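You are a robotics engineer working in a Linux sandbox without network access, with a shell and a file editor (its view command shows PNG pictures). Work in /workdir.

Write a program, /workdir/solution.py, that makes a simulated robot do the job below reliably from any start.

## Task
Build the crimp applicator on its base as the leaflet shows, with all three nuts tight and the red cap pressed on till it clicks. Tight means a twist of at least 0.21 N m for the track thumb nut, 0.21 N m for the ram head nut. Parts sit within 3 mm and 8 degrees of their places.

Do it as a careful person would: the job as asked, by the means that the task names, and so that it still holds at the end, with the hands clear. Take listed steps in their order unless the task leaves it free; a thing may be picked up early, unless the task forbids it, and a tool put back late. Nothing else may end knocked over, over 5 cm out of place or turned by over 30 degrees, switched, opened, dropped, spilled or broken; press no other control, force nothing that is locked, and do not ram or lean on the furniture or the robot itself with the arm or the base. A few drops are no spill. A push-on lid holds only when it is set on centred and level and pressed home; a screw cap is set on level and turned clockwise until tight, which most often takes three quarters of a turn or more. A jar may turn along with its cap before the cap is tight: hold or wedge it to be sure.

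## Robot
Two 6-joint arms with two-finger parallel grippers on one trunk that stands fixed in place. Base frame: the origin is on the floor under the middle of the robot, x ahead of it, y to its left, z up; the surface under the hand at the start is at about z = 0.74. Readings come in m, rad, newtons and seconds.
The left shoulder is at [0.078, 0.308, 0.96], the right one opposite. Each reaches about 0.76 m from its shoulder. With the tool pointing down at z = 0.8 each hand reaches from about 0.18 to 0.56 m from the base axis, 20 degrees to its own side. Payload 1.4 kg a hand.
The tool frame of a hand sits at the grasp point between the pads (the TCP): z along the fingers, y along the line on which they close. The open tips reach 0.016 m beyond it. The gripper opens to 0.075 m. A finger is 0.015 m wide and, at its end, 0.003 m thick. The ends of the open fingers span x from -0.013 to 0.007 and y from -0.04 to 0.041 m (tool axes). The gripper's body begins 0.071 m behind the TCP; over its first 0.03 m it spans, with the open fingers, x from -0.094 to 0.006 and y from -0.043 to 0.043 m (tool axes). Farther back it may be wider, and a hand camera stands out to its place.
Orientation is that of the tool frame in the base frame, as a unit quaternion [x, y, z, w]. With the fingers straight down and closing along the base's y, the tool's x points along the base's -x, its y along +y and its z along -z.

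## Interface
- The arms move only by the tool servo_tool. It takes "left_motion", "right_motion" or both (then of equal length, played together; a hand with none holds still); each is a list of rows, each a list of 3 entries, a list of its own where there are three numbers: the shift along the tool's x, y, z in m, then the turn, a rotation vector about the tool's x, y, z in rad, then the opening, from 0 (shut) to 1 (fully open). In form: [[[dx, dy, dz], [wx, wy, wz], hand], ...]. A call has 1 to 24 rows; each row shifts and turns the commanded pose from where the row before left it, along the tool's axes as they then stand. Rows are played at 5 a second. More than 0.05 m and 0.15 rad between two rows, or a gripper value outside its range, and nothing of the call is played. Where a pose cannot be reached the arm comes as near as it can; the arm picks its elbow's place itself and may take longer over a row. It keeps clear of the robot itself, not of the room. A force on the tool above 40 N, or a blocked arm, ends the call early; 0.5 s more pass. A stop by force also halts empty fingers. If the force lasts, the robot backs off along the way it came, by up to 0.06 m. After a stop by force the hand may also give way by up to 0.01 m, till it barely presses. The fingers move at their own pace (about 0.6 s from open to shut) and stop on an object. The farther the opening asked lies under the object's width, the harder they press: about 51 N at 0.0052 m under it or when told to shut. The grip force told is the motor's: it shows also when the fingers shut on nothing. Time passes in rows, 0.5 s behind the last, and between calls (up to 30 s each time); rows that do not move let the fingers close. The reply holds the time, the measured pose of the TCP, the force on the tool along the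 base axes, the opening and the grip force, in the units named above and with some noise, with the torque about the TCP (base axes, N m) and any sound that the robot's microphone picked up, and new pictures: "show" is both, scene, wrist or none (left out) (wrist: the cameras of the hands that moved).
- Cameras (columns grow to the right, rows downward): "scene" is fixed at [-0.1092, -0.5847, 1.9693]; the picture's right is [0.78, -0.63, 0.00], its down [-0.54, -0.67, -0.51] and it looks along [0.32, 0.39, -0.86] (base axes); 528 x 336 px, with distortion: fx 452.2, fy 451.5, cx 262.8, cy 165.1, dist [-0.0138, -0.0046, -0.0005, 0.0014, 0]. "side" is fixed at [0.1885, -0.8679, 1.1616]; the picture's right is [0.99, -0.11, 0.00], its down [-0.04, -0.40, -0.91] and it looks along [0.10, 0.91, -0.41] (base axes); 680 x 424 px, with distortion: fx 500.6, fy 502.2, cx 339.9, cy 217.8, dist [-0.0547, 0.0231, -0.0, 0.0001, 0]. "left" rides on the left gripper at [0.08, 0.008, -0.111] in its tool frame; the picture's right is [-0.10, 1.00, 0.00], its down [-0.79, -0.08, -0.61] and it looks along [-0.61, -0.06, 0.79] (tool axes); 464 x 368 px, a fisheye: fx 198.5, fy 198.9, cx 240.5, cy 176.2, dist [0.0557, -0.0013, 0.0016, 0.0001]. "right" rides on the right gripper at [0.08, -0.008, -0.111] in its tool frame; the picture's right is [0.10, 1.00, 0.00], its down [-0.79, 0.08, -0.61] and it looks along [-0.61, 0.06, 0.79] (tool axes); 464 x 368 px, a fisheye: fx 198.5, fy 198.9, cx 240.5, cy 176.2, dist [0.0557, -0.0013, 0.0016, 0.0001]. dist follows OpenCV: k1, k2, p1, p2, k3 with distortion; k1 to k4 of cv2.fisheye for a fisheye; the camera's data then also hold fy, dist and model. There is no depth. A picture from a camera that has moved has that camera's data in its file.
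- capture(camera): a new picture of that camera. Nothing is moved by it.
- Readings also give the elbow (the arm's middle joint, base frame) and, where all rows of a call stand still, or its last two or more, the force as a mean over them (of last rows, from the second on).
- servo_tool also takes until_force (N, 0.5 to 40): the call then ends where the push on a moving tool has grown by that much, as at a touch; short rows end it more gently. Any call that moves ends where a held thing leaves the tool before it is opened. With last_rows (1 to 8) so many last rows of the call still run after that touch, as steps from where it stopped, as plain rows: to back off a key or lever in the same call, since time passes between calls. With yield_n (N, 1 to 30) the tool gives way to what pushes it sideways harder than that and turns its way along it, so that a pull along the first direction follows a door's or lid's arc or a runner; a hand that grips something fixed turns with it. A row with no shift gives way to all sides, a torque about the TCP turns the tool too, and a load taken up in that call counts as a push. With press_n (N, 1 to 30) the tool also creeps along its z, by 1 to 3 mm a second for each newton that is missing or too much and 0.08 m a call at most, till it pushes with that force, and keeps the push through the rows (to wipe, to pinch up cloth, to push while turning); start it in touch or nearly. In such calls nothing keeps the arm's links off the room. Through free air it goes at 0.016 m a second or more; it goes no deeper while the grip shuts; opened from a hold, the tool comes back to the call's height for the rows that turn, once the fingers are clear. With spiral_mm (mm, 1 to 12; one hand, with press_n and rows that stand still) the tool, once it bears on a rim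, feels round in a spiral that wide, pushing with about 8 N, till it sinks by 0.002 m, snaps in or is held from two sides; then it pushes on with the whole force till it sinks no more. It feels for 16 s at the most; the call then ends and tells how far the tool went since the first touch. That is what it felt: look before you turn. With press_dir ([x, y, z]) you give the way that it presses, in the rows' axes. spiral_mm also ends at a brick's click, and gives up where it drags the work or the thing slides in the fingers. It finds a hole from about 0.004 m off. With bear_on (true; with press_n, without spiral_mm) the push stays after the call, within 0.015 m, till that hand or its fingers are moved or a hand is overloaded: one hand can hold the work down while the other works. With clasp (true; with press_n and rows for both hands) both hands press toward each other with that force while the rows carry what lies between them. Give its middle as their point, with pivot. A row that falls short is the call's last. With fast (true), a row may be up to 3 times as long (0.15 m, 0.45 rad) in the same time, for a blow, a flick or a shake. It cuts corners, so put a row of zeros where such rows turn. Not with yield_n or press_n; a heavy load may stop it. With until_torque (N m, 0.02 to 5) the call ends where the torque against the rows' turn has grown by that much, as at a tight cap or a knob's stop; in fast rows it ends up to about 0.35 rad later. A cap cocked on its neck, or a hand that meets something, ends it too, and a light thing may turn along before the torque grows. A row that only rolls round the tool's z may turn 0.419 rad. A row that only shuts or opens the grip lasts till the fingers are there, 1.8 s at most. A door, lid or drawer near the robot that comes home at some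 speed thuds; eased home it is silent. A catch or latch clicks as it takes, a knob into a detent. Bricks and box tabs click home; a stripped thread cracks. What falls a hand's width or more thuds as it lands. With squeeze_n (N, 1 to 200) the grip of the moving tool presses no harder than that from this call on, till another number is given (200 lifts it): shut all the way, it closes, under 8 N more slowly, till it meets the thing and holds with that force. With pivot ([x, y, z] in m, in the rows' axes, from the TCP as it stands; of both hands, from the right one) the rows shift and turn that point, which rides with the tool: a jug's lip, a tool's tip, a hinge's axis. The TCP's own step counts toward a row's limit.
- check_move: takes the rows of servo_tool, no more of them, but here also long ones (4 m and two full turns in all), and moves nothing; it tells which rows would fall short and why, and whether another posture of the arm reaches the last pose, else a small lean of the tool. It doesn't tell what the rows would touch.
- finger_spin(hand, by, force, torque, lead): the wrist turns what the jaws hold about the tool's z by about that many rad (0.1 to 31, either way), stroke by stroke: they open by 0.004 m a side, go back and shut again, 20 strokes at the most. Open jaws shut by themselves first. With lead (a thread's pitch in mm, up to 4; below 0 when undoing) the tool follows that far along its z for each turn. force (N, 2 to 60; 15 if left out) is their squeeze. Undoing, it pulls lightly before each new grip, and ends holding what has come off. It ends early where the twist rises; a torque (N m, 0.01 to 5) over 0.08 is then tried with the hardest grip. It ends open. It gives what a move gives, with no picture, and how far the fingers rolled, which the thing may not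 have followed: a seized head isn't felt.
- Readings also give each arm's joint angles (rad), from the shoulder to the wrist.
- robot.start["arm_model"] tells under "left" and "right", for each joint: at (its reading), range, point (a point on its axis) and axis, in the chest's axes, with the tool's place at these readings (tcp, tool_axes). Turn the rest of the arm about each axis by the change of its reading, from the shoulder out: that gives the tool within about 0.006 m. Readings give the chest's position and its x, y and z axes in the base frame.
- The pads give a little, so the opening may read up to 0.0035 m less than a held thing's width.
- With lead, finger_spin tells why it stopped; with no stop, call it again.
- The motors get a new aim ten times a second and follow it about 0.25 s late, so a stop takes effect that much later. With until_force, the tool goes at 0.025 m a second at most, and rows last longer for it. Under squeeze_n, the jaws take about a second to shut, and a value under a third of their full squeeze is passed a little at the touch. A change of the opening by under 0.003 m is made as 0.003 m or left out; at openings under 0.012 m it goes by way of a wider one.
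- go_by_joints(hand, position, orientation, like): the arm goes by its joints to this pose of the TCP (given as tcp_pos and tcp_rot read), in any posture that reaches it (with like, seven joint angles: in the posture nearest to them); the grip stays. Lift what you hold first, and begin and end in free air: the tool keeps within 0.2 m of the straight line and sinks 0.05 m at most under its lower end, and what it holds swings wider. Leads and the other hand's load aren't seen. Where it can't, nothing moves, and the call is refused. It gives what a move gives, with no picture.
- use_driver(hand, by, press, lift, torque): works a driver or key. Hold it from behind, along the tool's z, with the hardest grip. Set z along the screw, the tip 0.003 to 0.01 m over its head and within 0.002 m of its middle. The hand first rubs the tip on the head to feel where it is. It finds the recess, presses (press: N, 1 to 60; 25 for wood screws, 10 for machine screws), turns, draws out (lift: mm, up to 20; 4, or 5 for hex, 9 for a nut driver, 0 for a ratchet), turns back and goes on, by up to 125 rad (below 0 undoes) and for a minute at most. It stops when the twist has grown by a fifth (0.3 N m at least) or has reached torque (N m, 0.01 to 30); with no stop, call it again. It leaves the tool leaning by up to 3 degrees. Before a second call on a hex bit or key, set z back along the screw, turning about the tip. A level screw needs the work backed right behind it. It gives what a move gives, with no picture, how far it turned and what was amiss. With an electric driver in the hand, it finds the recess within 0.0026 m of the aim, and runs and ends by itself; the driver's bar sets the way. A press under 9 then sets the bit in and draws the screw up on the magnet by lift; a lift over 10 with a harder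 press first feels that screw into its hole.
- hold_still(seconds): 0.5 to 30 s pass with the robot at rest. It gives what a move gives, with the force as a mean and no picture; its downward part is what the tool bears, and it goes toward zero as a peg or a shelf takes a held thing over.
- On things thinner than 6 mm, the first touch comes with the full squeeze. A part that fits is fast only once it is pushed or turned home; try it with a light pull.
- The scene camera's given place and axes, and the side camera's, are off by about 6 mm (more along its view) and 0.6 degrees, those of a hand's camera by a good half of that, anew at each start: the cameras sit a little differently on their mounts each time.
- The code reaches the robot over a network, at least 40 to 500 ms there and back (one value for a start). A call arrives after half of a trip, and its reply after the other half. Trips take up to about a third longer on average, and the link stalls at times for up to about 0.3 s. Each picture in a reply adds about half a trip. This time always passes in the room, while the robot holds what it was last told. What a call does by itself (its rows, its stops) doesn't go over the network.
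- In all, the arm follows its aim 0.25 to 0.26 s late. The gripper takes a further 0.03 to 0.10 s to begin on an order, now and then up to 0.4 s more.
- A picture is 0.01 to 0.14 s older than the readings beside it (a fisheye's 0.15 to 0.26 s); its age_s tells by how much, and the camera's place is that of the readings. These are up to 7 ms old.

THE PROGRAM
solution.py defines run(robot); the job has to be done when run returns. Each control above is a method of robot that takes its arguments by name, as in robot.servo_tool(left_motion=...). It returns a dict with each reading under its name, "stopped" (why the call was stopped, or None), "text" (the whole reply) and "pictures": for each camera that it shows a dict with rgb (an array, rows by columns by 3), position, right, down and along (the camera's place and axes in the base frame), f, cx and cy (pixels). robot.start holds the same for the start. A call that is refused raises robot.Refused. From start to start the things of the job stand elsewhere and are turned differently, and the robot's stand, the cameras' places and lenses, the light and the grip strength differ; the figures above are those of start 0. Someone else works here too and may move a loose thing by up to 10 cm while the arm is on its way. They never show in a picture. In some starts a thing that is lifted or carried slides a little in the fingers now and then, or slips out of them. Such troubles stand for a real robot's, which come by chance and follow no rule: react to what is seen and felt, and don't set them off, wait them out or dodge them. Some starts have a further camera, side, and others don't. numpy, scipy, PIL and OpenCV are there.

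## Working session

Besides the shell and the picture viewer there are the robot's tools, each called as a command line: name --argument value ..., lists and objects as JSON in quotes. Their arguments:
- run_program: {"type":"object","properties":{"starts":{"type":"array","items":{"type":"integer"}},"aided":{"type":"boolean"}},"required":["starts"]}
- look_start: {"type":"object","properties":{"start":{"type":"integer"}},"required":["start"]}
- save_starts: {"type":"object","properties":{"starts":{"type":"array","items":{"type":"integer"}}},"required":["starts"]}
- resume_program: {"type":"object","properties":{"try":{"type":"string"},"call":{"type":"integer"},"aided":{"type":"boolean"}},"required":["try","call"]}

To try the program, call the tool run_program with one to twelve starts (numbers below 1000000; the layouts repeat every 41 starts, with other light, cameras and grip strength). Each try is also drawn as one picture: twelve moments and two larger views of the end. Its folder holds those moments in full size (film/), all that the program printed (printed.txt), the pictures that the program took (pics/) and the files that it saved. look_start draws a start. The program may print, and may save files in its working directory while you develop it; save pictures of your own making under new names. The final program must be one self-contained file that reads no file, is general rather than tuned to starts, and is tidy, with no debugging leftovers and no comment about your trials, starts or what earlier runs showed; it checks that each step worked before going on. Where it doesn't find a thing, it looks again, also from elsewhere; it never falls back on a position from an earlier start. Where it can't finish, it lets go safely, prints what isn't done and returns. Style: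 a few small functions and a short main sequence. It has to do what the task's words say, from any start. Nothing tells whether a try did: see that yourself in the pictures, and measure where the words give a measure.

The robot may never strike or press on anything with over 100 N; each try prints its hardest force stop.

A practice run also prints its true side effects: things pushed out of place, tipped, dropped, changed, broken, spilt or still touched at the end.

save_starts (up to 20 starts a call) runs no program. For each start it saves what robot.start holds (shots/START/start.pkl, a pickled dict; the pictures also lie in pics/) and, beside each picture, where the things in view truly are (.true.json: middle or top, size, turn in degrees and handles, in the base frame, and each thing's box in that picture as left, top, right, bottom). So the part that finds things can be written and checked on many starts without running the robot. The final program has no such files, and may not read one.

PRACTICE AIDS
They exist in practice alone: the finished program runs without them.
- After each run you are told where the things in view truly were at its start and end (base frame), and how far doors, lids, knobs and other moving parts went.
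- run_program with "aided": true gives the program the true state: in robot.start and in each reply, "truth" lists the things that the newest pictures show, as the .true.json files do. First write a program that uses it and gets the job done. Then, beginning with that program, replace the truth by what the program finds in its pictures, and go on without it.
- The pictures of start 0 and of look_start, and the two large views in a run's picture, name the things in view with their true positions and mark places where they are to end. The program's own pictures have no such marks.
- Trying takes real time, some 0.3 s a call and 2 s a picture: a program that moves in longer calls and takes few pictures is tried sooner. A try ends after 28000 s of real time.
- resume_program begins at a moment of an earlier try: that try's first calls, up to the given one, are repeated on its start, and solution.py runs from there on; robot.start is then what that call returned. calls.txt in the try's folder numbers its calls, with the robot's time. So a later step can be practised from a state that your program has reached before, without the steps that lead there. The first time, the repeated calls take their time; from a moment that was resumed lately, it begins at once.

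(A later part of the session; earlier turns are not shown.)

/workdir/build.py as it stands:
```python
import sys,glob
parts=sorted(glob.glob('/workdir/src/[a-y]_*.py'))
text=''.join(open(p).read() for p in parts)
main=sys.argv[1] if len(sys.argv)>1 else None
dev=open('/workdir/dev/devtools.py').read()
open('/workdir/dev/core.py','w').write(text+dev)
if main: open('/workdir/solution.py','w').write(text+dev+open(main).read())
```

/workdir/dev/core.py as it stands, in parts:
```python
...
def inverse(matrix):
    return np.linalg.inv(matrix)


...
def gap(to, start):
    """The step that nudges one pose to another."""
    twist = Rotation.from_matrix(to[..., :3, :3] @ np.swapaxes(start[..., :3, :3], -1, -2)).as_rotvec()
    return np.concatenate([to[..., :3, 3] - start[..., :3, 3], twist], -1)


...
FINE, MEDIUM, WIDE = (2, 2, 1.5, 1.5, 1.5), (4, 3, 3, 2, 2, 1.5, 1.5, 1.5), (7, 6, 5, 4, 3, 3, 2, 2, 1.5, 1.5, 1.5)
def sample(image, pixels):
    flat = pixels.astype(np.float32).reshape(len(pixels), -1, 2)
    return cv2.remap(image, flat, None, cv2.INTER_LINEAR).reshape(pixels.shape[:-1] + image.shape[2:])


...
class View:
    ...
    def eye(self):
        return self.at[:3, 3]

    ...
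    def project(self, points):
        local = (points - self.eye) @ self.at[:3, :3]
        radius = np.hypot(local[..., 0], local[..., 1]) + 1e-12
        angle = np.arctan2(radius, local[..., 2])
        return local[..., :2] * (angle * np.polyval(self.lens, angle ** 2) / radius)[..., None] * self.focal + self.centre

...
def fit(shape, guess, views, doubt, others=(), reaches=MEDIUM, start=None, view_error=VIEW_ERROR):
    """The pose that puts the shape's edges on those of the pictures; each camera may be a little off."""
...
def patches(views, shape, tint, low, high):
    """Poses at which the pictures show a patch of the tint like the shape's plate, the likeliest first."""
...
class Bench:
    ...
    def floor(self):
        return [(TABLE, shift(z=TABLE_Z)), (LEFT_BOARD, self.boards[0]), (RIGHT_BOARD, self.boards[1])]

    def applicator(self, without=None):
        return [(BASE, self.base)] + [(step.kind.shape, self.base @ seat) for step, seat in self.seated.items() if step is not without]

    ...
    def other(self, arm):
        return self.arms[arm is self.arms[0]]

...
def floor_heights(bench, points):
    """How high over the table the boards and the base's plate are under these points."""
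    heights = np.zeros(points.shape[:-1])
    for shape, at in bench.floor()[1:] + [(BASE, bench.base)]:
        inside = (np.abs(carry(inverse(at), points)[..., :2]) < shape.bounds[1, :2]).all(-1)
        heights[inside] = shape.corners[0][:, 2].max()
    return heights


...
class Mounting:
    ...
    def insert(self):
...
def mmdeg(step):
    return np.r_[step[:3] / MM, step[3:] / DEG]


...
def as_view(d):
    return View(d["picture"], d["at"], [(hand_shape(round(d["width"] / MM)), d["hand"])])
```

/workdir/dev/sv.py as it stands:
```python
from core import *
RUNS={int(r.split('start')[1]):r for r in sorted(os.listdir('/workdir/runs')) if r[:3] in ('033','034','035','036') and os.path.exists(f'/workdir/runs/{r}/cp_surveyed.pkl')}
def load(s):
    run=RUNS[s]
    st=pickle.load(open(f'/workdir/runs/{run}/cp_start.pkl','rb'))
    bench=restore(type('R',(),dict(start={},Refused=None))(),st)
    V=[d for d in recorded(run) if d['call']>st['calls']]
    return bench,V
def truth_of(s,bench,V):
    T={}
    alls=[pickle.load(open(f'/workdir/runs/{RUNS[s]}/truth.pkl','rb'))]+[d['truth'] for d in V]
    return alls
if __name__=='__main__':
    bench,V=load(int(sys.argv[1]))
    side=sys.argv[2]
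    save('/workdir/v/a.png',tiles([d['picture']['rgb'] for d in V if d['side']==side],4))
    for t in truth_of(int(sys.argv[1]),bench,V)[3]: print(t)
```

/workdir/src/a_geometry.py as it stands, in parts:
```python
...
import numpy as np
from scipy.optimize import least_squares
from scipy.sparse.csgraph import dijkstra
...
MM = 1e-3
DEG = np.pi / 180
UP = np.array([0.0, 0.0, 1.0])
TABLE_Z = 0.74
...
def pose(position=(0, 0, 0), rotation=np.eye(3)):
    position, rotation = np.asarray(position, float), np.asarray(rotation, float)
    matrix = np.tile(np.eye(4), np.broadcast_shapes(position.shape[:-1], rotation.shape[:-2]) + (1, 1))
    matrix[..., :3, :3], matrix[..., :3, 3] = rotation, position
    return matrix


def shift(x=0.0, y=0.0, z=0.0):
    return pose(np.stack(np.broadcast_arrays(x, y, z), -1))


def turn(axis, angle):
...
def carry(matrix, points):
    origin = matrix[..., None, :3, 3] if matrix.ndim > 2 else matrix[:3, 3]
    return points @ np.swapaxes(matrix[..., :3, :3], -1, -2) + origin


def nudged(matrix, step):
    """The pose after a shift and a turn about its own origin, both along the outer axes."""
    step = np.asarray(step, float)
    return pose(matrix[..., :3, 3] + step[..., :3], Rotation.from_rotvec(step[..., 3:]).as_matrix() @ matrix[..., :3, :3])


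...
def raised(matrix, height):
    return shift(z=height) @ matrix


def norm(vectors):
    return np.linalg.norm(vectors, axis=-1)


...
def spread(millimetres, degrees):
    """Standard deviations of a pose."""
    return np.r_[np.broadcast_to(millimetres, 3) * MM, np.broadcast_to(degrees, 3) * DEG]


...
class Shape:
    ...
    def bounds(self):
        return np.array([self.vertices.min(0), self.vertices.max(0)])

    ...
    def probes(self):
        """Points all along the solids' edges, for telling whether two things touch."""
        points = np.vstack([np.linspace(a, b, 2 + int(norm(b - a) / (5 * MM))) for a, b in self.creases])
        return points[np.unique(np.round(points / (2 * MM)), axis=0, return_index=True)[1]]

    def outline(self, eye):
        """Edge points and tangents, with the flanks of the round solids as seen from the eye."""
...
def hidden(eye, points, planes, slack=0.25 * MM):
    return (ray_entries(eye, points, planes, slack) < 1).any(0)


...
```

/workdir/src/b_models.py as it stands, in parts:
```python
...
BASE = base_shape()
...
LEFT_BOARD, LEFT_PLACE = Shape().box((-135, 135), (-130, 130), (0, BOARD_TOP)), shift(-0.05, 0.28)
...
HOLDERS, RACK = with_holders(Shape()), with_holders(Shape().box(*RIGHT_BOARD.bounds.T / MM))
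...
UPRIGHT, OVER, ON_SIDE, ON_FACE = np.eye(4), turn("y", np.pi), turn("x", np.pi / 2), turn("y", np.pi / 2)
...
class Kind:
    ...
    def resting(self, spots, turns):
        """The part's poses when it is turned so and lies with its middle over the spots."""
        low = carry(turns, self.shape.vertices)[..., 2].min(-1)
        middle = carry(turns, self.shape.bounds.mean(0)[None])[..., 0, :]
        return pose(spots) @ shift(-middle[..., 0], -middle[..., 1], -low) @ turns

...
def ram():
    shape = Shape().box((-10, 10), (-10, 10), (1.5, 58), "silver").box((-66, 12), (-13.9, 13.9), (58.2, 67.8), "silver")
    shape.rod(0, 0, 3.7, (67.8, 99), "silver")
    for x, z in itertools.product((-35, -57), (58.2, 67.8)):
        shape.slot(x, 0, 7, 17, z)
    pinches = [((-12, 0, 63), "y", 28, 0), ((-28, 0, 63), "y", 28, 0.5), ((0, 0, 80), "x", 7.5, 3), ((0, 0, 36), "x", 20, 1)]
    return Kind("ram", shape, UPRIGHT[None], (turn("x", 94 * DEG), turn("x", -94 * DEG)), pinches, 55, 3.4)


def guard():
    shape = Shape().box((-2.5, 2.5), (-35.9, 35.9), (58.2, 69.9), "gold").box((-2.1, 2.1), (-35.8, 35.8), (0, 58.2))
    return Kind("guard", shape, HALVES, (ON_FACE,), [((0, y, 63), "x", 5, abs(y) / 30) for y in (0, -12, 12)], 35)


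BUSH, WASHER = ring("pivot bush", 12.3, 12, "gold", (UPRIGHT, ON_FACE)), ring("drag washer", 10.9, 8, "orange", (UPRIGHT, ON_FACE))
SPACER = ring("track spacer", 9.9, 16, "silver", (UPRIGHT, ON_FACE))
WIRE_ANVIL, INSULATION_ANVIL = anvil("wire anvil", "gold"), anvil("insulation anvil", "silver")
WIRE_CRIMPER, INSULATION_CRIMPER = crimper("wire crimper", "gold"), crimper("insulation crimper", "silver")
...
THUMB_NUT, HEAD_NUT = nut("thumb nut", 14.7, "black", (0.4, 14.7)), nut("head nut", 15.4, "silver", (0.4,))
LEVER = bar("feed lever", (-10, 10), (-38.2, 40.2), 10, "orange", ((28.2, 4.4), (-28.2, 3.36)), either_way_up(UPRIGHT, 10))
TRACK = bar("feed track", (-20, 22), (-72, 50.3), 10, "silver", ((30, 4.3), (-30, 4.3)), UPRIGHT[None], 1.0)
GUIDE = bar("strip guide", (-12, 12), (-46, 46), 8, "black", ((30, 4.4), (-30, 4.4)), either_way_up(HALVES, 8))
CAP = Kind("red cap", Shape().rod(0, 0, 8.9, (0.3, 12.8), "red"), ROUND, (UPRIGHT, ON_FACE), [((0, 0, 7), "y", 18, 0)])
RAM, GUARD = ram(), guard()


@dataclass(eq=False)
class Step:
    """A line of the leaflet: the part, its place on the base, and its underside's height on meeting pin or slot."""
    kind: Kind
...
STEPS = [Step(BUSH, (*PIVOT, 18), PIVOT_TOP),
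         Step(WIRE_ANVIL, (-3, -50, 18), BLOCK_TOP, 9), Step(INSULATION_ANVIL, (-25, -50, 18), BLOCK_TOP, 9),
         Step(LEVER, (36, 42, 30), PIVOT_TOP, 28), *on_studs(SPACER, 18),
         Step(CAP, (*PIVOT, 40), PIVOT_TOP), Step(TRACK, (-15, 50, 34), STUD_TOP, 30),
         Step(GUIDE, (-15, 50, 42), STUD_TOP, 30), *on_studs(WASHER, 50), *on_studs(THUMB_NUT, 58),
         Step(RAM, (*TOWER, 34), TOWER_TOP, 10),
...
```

View /workdir/v/a.png

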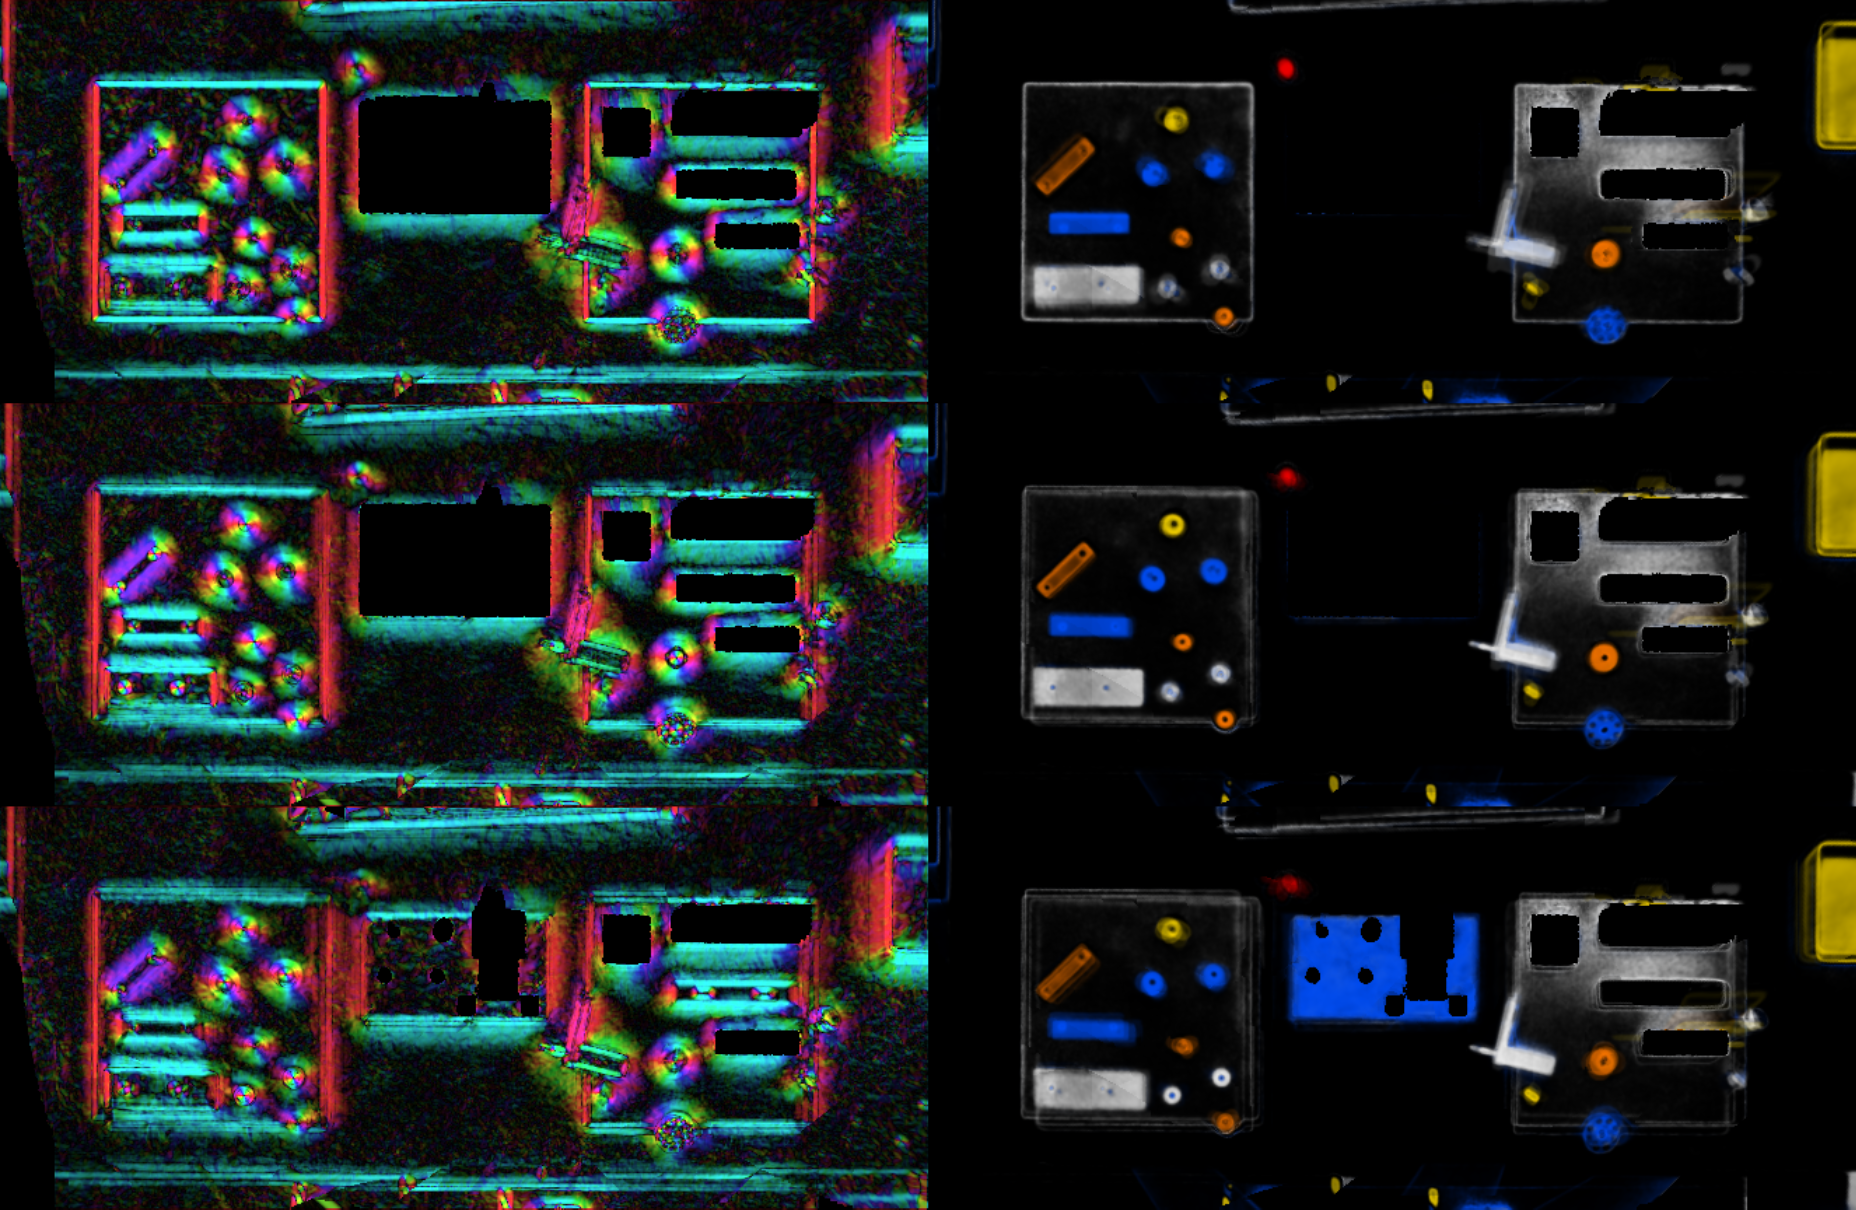

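```bash
cd /workdir && grep -n -i "seed" -A32 dev/common3.py | head -70; python - <<'E'
import sys; sys.path.insert(0,'dev')
from core import *
st=pickle.load(open('/workdir/runs/016_start37/cp_start.pkl','rb'))
for n,at in st['loose']:
    if n in ('ram','guard','wire crimper','insulation crimper'): print(n,mmdeg(gap(inverse(st['boards'][1])@at,np.eye(4))))
E
```

```text
1:def seeds(bench, truth, extra):
2-    tb = truth[0]
3-    G = bench.base @ inverse(shift(*tb["centre"][:2], TABLE_Z) @ turn("z", (tb["yaw"] + 90) * DEG))
4-    kinds = {s.kind.name: s.kind for s in STEPS}
5-    for t in truth[1:]:
6-        k = kinds[t["name"].replace("applicator ", "")]
7-        tilt = extra.get((t["name"], t["tilt"]), np.zeros(3))
8-        at = G @ pose(t["centre"]) @ nudged(turn("z", (t["yaw"] + 90) * DEG), np.r_[0, 0, 0, tilt]) @ pose(-k.shape.bounds.mean(0))
9-        bench.loose.append(Part(k, at))
10-    for k, p in extra["more"]:
11-        bench.loose.append(Part(k, bench.base @ pose(np.array(p) * MM)))
12-
13-
14-def level_spin(kind, at):
15-    if not kind.is_round:
16-        return at
17-    return at @ turn("z", np.arctan2(-at[2, 1], -at[2, 0]))
18-
19-
20-def plan_direct(bench, part, step):
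21-    best = (np.inf,)
22-    holds, widths, own = grasps(part.kind)
23-    for arm in bench.arms:
24-        pick = hold_costs(arm, part.kind, part.at, bench.floor(), bench.things(part), 10 * MM, 40 * MM)
25-        put = hold_costs(arm, part.kind, raised(bench.base @ step.seat, 2 * MM), bench.floor(), bench.things(part), 5 * MM,
26-                         (step.entry - step.place[2] + 10) * MM, np.isfinite(pick.min(1)))
27-        costs = pick.min(1) + put.min(1) + own
28-        g = costs.argmin()
29-        if costs[g] < best[0]:
30-            best = costs[g], arm, g, pick[g].argmin(), put[g].argmin()
31-    if len(best) == 1:
32-        raise Trouble("no direct plan")
33-    return best
ram [78.   87.5   9.75  0.    0.   -0.  ]
wire crimper [92.   -2.5   9.85  0.    0.   -0.  ]
insulation crimper [ 92.   -72.5    9.85   0.     0.    -0.  ]
guard [-37.  -63.5  10.    0.    0.   -0. ]
```

```bash
cd /workdir && python - <<'E'
import json,glob,numpy as np
for s in range(41):
    T={}
    for f in glob.glob(f'shots/{s}/pics/*.true.json')+glob.glob(f'shots/{s}/*.true.json'):
        d=json.load(open(f)); d=d if isinstance(d,list) else d.get('things',d)
        for t in d: T[t['name']]=t
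    c=lambda n: np.array(T[n].get('centre',T[n].get('middle')))
    r=c('wire crimper')
    print(s,*[(n[:6],((c(n)-r)*1000).round().astype(int).tolist(),T[n].get('tilt')) for n in ('wire anvil','insulation anvil','insulation crimper','applicator ram') if n in T and (abs((c(n)-r)[0]+0.072)<0.008 and 'anvil' in n or n=='insulation crimper' and abs((c(n)-r)[1]+.07)>.002 or 'ram' in n and c(n)[2]>0.765)],end=' | ')
E
```

```text
0 | 1 | 2 ('applic', [-132, 72, -9], 45) | 3 ('applic', [-41, 90, 21], 1) | 4 ('applic', [-41, 90, 21], 1) | 5 ('applic', [-41, 90, 21], 1) | 6 ('applic', [-41, 90, 21], 1) | 7 ('applic', [-41, 90, 21], 1) | 8 | 9 ('applic', [-41, 90, 21], 1) | 10 ('applic', [-41, 90, 21], 1) | 11 | 12 ('applic', [-41, 90, 21], 1) | 13 ('wire a', [-79, 46, -18], 0) | 14 ('wire a', [-68, 127, -18], 0) ('applic', [-41, 90, 21], 1) | 15 ('applic', [-41, 90, 21], 1) | 16 ('wire a', [-72, 0, -16], 0) | 17 | 18 ('applic', [-41, 90, 21], 1) | 19 | 20 | 21 ('applic', [-41, 90, 21], 1) | 22 | 23 | 24 ('applic', [-41, 90, 21], 1) | 25 ('applic', [-41, 90, 21], 1) | 26 | 27 ('applic', [-113, 58, -9], 45) | 28 | 29 | 30 ('applic', [-41, 90, 21], 1) | 31 ('applic', [-41, 90, 21], 1) | 32 ('applic', [-41, 90, 21], 1) | 33 | 34 ('applic', [-41, 90, 21], 1) | 35 | 36 ('applic', [-41, 90, 21], 1) | 37 ('applic', [-41, 90, 21], 1) | 38 ('applic', [-41, 90, 21], 1) | 39 | 40 ('applic', [-41, 90, 21], 1) | 
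```

```bash
cd /workdir && python - <<'E'
p='src/b_models.py'
s=open(p).read()
s=s.replace('''(turn("x", 94 * DEG), turn("x", -94 * DEG)), pinches''','''(*turn("x", [94 * DEG, -94 * DEG]), turn("y", -45.3 * DEG)), pinches''')
s=s.replace('''RAM, GUARD = ram(), guard()
''','''RAM, GUARD = ram(), guard()
# Where parts stand in their holders on the right board.
HOMES = {kind: shift(*np.array(place) * MM) for kind, place in (
    (RAM, (78, 87.5, 9.8)), (GUARD, (-37.5, -63, 10)), (WIRE_CRIMPER, (92, -2.5, 9.9)), (INSULATION_CRIMPER, (92, -72.5, 9.9)),
    (WIRE_ANVIL, (20, -2.5, 10)), (INSULATION_ANVIL, (20, -72.5, 10)))}
''')
open(p,'w').write(s)
E
cat > src/h_finding.py <<'E'


# ---------------------------------------------------------------- finding the boards and the loose parts

SURVEY_ERROR = spread(1.2, 0.4)
CELL = np.array([1.6, 1.6, 3.0]) * MM
# Colours beside the boards', as logarithms of red to green, blue to green and green; and how far they stray.
SHADES = np.array([(1, -1, 0), (0, -1, 1), (0, 1, 0)], np.float32).T
TABLE_SHADE = np.array([-0.09, 0.07, -0.24])
COLOURS = {"gold": ((0.19, -0.8, -0.1), (0.1, 0.35, 0.8)), "orange": ((0.44, -0.48, -0.4), (0.15, 0.2, 0.7)),
           "red": ((0.95, 0.05, -0.9), (0.35, 0.18, 0.7)), "black": ((0.02, 0, -1.1), (0.07, 0.07, 0.42)),
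           "silver": ((-0.013, 0.04, 0), (0.03, 0.022, 0.55))}


def find_board(views, board, usual, others):
    low, high = usual[:2, 3] - 0.27, usual[:2, 3] + 0.27
    fits = [fit(board, guess, views, spread((8, 8, 0.1), (0.05, 0.05, 3)), others, WIDE, view_error=SURVEY_ERROR)
            for guess in patches(views, board, (1, 0, 0), low, high)[:3]]
    return max(fits, key=lambda found: found.support)


def floor_heights(bench, points):
    """How high over the table the boards and the base's plate are under these points."""
    heights = np.zeros(points.shape[:-1])
    for shape, at in bench.floor()[1:] + [(BASE, bench.base)]:
        inside = (np.abs(carry(inverse(at), points)[..., :2]) < shape.bounds[1, :2]).all(-1)
        heights[inside] = shape.corners[0][:, 2].max()
    return heights


class Evidence:
    """A view with, for each pixel, how far it sees and how like each of the colours it is."""

    def __init__(self, bench, view):
        self.view, self.depths = view, view.depths(bench.applicator() + [(HOLDERS, bench.boards[1])])
        shades = np.log(cv2.GaussianBlur(view.image, (0, 0), 0.7) + 3) @ SHADES
        shades -= self.colour_cast(bench, shades)
        self.colours = np.dstack([np.exp(-0.5 * norm((shades - mean) / stray) ** 3) for mean, stray in COLOURS.values()])

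    def colour_cast(self, bench, shades):
        spots = carry(bench.first_base, np.mgrid[-0.21:0.15:0.008, -0.44:0.44:0.008, 0:1].reshape(3, -1).T)
        heights = floor_heights(bench, spots)
        pixels, weights = self.weigh((spots + heights[:, None] * UP)[None])
        seen = (weights[0] > 0.2 * weights.max()) & (heights < 10 * MM)
        return np.median(sample(shades, pixels)[0][seen] - (heights[seen, None] == 0) * TABLE_SHADE, 0) if seen.any() else 0

    def weigh(self, points):
        pixels, distances = self.view.project(points), norm(points - self.view.eye)
        return pixels, (sample(self.depths, pixels) > distances) * np.minimum(0.3 / distances, 1.3) ** 3


class Volume:
    """What the views agree on at each point of a box over the table: colours and level edges."""

    def __init__(self, bench, evidence, low, high):
        self.low = low
        grid = low + np.moveaxis(np.indices(np.ceil((high - low) / CELL).astype(int)), 0, -1) * CELL
        self.spots, self.size = grid[:, :, 0], np.array(grid.shape[:3])
        self.floor = TABLE_Z + floor_heights(bench, self.spots)
        edges, weights = np.zeros(self.size, np.complex64), np.full(self.size, 0.25, np.float32)
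        colours = np.zeros((*self.size, len(COLOURS)), np.float32)
        for each, layer in itertools.product(evidence, range(self.size[2])):
            ends = np.clip((each.view.eye - low + [[-0.3], [0.3]]) / CELL, 0, self.size).astype(int)
            window = slice(*ends[:, 0]), slice(*ends[:, 1]), layer
            if grid[window].size:
                pixels, weight = each.weigh(grid[window])
                weight, flat = cv2.erode(weight, np.ones((3, 3))), sample(each.view.image, pixels)
                slopes = (cv2.Sobel(flat, -1, 0, 1) + 1j * cv2.Sobel(flat, -1, 1, 0)) / 8
                strength = norm(slopes) + 1e-3
                edges[window] -= weight * (slopes ** 2).sum(-1) / (strength * (strength + 12))
                colours[window] += weight[..., None] * sample(each.colours, pixels)
                weights[window] += weight
        edges /= weights
        self.edges = edges - gaussian_filter(edges, (3, 3, 0))
        self.colours = dict(zip(COLOURS, np.moveaxis(colours / weights[..., None], -1, 0).copy()))

    def read(self, values, points):
        cells = np.clip(((points - self.low) / CELL + 0.5).astype(np.int32), 0, self.size - 1)
        return values[tuple(np.moveaxis(cells, -1, 0)[:values.ndim])]

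    def merits(self, look, poses):
        """How well each pose explains the pictures: the colour inside the part but not round it, and its edges."""
        poses = poses.astype(np.float32)
        ways = look.tangents @ (poses[:, 0, :3] + 1j * poses[:, 1, :3]).T
        edges = (self.read(self.edges, carry(poses, look.edges)) * ways.T.conj() ** 2).real.mean(1)
        return self.read(self.colours[look.colour], carry(poses, look.points)) @ look.signs + EDGE_WORTH * edges

    def dropped(self, look, poses):
        """The poses, lowered or raised till the part touches what is under it."""
        feet = carry(poses, look.feet)
        return raised(poses, (self.read(self.floor, feet) - feet[..., 2]).max(1))


EDGE_WORTH = 1.5


@dataclass
class Look:
    """How a part that lies in a certain way shows from above, as points in its own frame."""
    colour: str
    points: np.ndarray  # just inside and just outside it
    signs: np.ndarray
    edges: np.ndarray
    tangents: np.ndarray
    feet: np.ndarray


@lru_cache(None)
def look_of(kind, rest):
    shape, rng = kind.shape, np.random.default_rng(0)
    up = (UPRIGHT if rest is None else kind.rests[rest])[2, :3]
    points = rng.uniform(shape.bounds[0] - 5 * MM, shape.bounds[1] + 5 * MM, (20000, 3))
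    depths = np.array([(points @ planes[:, :3].T + planes[:, 3]).max(1) for planes in shape.planes[np.array(shape.colours) != None]]).min(0)
    heights = points @ up - (shape.vertices @ up).min()
    exposed = (heights > (1 if rest is not None else 36 if kind not in (WIRE_ANVIL, INSULATION_ANVIL) else 10) * MM) & (heights < (0.05 if rest is not None else 1))
    inside = points[exposed & (depths < -0.7 * MM) & (depths > -3 * MM)][:60]
    outside = points[exposed & (depths > 2 * MM) & (depths < 4.5 * MM) & ~hidden(up, points, shape.planes)][:70]
    edges, tangents = shape.outline(shape.bounds.mean(0) + up)
    shown = ~hidden(shape.bounds.mean(0) + up, edges, shape.planes) & (np.abs(tangents @ up) < 0.7)
    shown &= edges @ up - (shape.vertices @ up).min() > 3 * MM
    shown = rng.permutation(np.flatnonzero(shown))[:60]
    feet = shape.probes[np.argsort(shape.probes @ up)[:len(shape.probes) // 2]]
    signs = np.r_[np.full(len(inside), 1 / len(inside)), np.full(len(outside), -1 / len(outside))]
    arrays = np.vstack([inside, outside]), signs, edges[shown], tangents[shown], feet[::1 + len(feet) // 60]
    return Look(shape.colours[0], *[array.astype(np.float32) for array in arrays])


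def rough_poses(volume, kind, rest, near, count):
    """The best level poses of a part that lies so, well apart from each other."""
    look, size = look_of(kind, rest), norm(np.ptp(kind.shape.bounds, axis=0))
    lying = kind.resting(np.zeros(3), kind.rests[rest])
    inside = carry(lying, look.points[look.signs > 0])
    heart = inside[norm(inside - inside.mean(0))[:].argmin()] * [1, 1, 0]
    stride = 1 + int(size / 0.035)
    coloured = volume.colours[look.colour][:, :, :12].max(2) > 0.4
    spots = volume.spots[::stride, ::stride][(coloured & (norm(volume.spots - near[0]) < near[1]))[::stride, ::stride]]
    yaws = [0] if kind.is_round and abs(lying[2, 2]) > 0.9 else np.arange(0, 360, 22.5 / stride ** 0.8) * DEG
    merits, poses = [], []
    for yaw in yaws:
        poses.append(pose(spots) @ turn("z", yaw) @ pose(-heart) @ lying)
        centres = carry(poses[-1], kind.shape.bounds.mean(0)[None])[:, 0]
        poses[-1] = raised(poses[-1], volume.read(volume.floor, centres) - TABLE_Z)
        merits.append(volume.merits(look, poses[-1]))
    poses, chosen = np.vstack(poses)[np.argsort(-np.concatenate(merits))[:3000]], []
    corners = carry(poses, np.array(list(itertools.product(*kind.shape.bounds.T))))
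    keys = corners.mean(1) if size < 0.07 else np.c_[corners[:, 0], corners[:, -1]] / 2
    while len(poses) and len(chosen) < count:
        chosen.append(poses[0])
        apart = norm(keys - keys[0]) > 12 * MM
        poses, keys = poses[apart], keys[apart]
    return chosen


def polished(volume, kind, rest, at):
    """The best pose round about, in which the part may also lean; and its merit."""
    look, rng, middle = look_of(kind, rest), np.random.default_rng(0), pose(kind.shape.bounds.mean(0))
    size = norm(np.ptp(kind.shape.bounds, axis=0))
    level, doubt = at @ middle, spread((2.5, 2.5, 0), np.array([1, 1, 0.7]) * min(18, 1.0 / size))
    steps = rng.normal(size=(500, 6)) * doubt
    for number in range(5):
        steps[::3, 3:5] = 0
        poses = volume.dropped(look, nudged(nudged(level, steps * [1, 1, 1, 0, 0, 1]), steps * [0, 0, 0, 1, 1, 0]) @ inverse(middle))
        merits = volume.merits(look, poses)
        heights = (poses @ middle)[:, 2, 3]
        best = np.argsort(-merits + 8 * heights + 0.02 * (norm(steps[:, 3:5]) > 0))[:25]
        steps = np.tile(steps[best], (12, 1)) + rng.normal(size=(300, 6)) * doubt * 0.5 ** (1 + number / 2) * (np.arange(300) >= 25)[:, None]
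    return merits[best[0]], poses[best[0]]


def candidates(bench, evidence, volume, kind, near):
    found = [polished(volume, kind, rest, at) for rest in range(len(kind.rests))
             for at in rough_poses(volume, kind, rest, near, 5 if kind.shape.colours[0] == "silver" else 3)]
    if kind in HOMES:
        home = bench.boards[1] @ HOMES[kind]
        corners = carry(home, kind.shape.vertices)
        tall = Volume(bench, evidence, corners.min(0) - 15 * MM, corners.max(0) + 15 * MM)
        about = nudged(home, np.random.default_rng(0).normal(size=(200, 6)) * spread((1.5, 1.5, 0.5), 0.5))
        found.append((tall.merits(look_of(kind, None), about).max(), home))
    return found
E
sed -i 's/^from scipy.optimize import least_squares/from scipy.ndimage import gaussian_filter\nfrom scipy.optimize import least_squares/' src/a_geometry.py
python build.py; cd dev; cat > t18.py <<'E'
from sv import *
KINDS=list(dict.fromkeys(s.kind for s in STEPS))
def prep(s):
    b,V=load(s)
    views=[as_view(d) for d in V]
    b.boards=[find_board([v for v,d in zip(views,V) if d['side']==side],sh,at,[(BASE,b.base)]).at for side,sh,at in zip(('left','right'),(LEFT_BOARD,RACK),b.boards)]
    T=pickle.load(open(f'/workdir/runs/{RUNS[s]}/truth.pkl','rb'))
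    tb=T[0]; M=b.base@inverse(shift(*tb['centre'][:2],TABLE_Z)@turn('z',(tb['yaw']+90)*DEG))
    truth=[(t['name'].replace('applicator ',''),carry(M,np.array(t['centre'])),t['tilt'],t['yaw']) for t in T[1:]]
    return b,views,truth
if __name__=='__main__':
  for s in map(int,sys.argv[1:]):
    b,views,truth=prep(s)
    t=time.time()
    ev=[Evidence(b,v) for v in views]; t1=time.time()
    vol=Volume(b,ev,b.base[:3,3]+(-0.28,-0.52,0),b.base[:3,3]+(0.17,0.5,0.054))
    print('times',t1-t,time.time()-t1)
    for k in KINDS:
        t=time.time()
        left=k in (BUSH,LEVER,SPACER,CAP,TRACK,GUIDE,WASHER,THUMB_NUT)
        C=sorted(candidates(b,ev,vol,k,(b.boards[not left][:3,3],0.36)),key=lambda c:-c[0])
        out=[]
        for m,at in C[:7]:
            c=carry(at,k.shape.bounds.mean(0))
            n,p,tilt,_=min(truth,key=lambda q:norm(q[1]-c))
            d=norm(p-c)/MM
            out.append('%.2f %s t%.0f'%(m,('OK%.0f/%d'%(d,tilt) if n==k.name else '['+n[-9:]+']') if d<14 else str((carry(inverse(b.base),c)[:2]/MM).round().astype(int).tolist()).replace(' ',''),np.arccos(np.clip(at[2,2],-1,1))/DEG))
        print('%-12s %.1fs'%(k.name[-12:],time.time()-t),' | '.join(out))
E
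python t18.py 26 33
```

```text
times 0.6821386814117432 4.673515796661377
pivot bush   0.2s 1.02 OK2/0 t11 | 0.70 OK3/0 t164 | 0.44 [-256,57] t85 | 0.42 [-257,57] t80 | 0.37 [-256,53] t46 | 0.16 [-271,174] t0
wire anvil   0.9s 1.01 OK1/0 t8 | 0.89 OK3/0 t103 | 0.83 [-265,-55] t26 | 0.81 [-265,-53] t102 | 0.58 [-266,-55] t108 | 0.58 OK5/0 t113 | 0.50 [133,-527] t94
lation anvil 3.2s 0.63 [-98,-124] t73 | 0.61 OK4/0 t29 | 0.57 [-63,-423] t90 | 0.57 [-115,-190] t90 | 0.54 [-114,-188] t128 | 0.52 [-104,-146] t90 | 0.48 [-116,-190] t0
feed lever   0.1s 0.90 OK3/0 t0 | 0.84 OK4/0 t0 | 0.45 OK13/0 t0
track spacer 0.7s 0.97 OK1/0 t10 | 0.95 OK4/0 t14 | 0.61 OK4/0 t156 | 0.58 OK4/0 t106 | 0.43 [-135,391] t90 | 0.41 [-134,284] t90 | 0.40 [-159,390] t90
red cap      0.1s 0.92 [102,112] t0 | 0.92 [100,111] t13 | 0.78 [101,110] t132 | 0.72 [100,112] t89 | 0.71 [103,113] t53 | 0.04 [76,100] t0
feed track   0.2s 0.78 OK2/0 t0 | 0.66 [-147,357] t0 | 0.50 OK3/0 t0 | 0.42 [-147,350] t0 | 0.40 OK13/0 t0
strip guide  0.4s 0.95 OK2/0 t0 | 0.92 OK2/0 t0 | 0.63 OK10/0 t0
drag washer  0.2s 1.18 OK2/0 t12 | 1.06 OK1/0 t0 | 0.91 OK4/0 t157 | 0.87 OK3/0 t163 | 0.70 [12,338] t90 | 0.67 [-33,384] t0
thumb nut    0.7s 1.06 [-22,263] t4 | 0.97 [-13,193] t4 | 0.77 [-22,264] t166 | 0.74 [-12,193] t165 | 0.66 [-28,258] t73 | 0.65 [-78,303] t0 | 0.62 [-76,369] t180
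ram          1.3s 0.81 OK2/90 t89 | 0.76 OK1/90 t88 | 0.52 [-87,-185] t89 | 0.50 [-110,-156] t38 | 0.49 [-103,-168] t94 | 0.49 [ire anvil] t89 | 0.47 [-92,-169] t94
wire crimper 0.3s 0.82 OK1/0 t0 | 0.28 [23,-525] t90 | 0.26 [54,-504] t90 | 0.25 [43,-502] t90
tion crimper 0.7s 0.46 OK1/0 t0 | 0.45 [-112,-168] t109 | 0.38 [73,-180] t90 | 0.37 [-105,-168] t82 | 0.33 [50,-161] t90 | 0.32 [67,-244] t90
wire dial    0.1s 0.71 OK1/20 t2 | 0.70 OK1/20 t0 | 0.39 [-52,-45] t6
ulation dial 0.1s 1.03 OK1/0 t3 | 1.00 OK1/0 t8 | 0.98 OK1/0 t5
guard        0.3s 0.98 [-88,-346] t0 | 0.42 [107,-532] t90 | 0.40 [108,-534] t90 | 0.28 [49,-531] t90
head nut     0.9s 0.51 [-114,-189] t103 | 0.47 [-111,-184] t0 | 0.44 [-107,-150] t142 | 0.43 [-104,-156] t0 | 0.42 [-115,-189] t90 | 0.41 [-104,-153] t0 | 0.40 [-49,-150] t90
times 0.6674559116363525 4.75380802154541
pivot bush   0.1s 0.86 OK1/0 t0 | 0.48 [-270,365] t93 | 0.45 [-274,366] t89 | 0.44 OK7/0 t90 | 0.24 [-270,358] t0 | 0.24 [-277,371] t0
wire anvil   0.7s 1.00 OK2/0 t0 | 0.91 OK3/0 t101 | 0.88 OK3/0 t5 | 0.57 OK4/0 t115 | 0.39 [139,-503] t90 | 0.36 [128,-522] t90 | 0.30 [148,-511] t90
lation anvil 2.9s 0.75 [-239,-419] t94 | 0.69 [-229,-410] t84 | 0.68 [-241,-411] t90 | 0.66 [-245,-410] t90 | 0.65 [-235,-407] t90 | 0.64 OK1/0 t0 | 0.61 [-230,-405] t90
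feed lever   0.1s 1.15 OK0/0 t0 | 1.10 OK1/0 t0 | 0.63 [55,289] t0
track spacer 0.7s 0.78 OK3/90 t0 | 0.78 OK2/90 t79 | 0.77 OK3/32 t15 | 0.60 [-216,372] t80 | 0.56 [-233,358] t90 | 0.55 OK3/32 t90 | 0.49 [-217,374] t0
red cap      0.1s 1.21 [41,218] t0 | 1.11 [42,220] t0 | 0.95 [42,219] t143 | 0.89 [40,216] t2 | 0.81 [42,219] t89 | 0.36 [51,215] t101
feed track   0.2s 1.00 OK1/8 t4 | 0.62 OK2/8 t7 | 0.50 OK11/8 t4 | 0.33 [-191,373] t12 | 0.32 [-209,321] t0
strip guide  0.4s 1.06 OK2/0 t0 | 1.06 OK2/0 t0 | 0.54 [-76,357] t0
drag washer  0.3s 1.04 OK1/29 t21 | 1.01 OK2/0 t0 | 0.89 [79,333] t90 | 0.82 [76,326] t0 | 0.78 OK11/29 t72 | 0.61 [45,272] t90
thumb nut    0.7s 1.05 [-26,240] t0 | 0.77 [-28,240] t164 | 0.66 [-77,304] t0 | 0.62 [-78,371] t165 | 0.61 [-76,369] t0 | 0.59 [-33,240] t90 | 0.56 [-22,235] t90
ram          1.1s 0.68 OK7/86 t100 | 0.68 OK6/86 t98 | 0.53 [-55,-263] t84 | 0.51 [183,13] t43 | 0.44 [184,-31] t45 | 0.44 [-33,-202] t86 | 0.43 [-44,-212] t94
wire crimper 0.2s 0.85 OK1/0 t0 | 0.28 [38,-524] t90 | 0.23 [ire anvil] t90 | 0.20 [145,-512] t90
tion crimper 0.6s 0.58 OK1/0 t0 | 0.37 [71,-182] t90 | 0.37 [73,-252] t90 | 0.34 [72,-215] t90 | 0.33 [73,-267] t90 | 0.31 [-227,-427] t90
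wire dial    0.1s 0.87 OK2/20 t0 | 0.86 OK1/20 t0 | 0.41 [-52,-44] t8
ulation dial 0.1s 1.09 OK1/0 t4 | 0.61 OK4/0 t3 | 0.29 OK10/0 t0
guard        0.2s 0.82 [-89,-344] t0 | 0.25 [105,-537] t90 | 0.24 [120,-532] t90 | 0.22 [64,-530] t90
head nut     0.8s 0.93 [-237,-410] t180 | 0.92 [-237,-411] t0 | 0.87 [-236,-411] t0 | 0.60 [-234,-420] t90 | 0.58 [-240,-417] t90 | 0.56 [-231,-412] t90 | 0.44 [73,-268] t90
```

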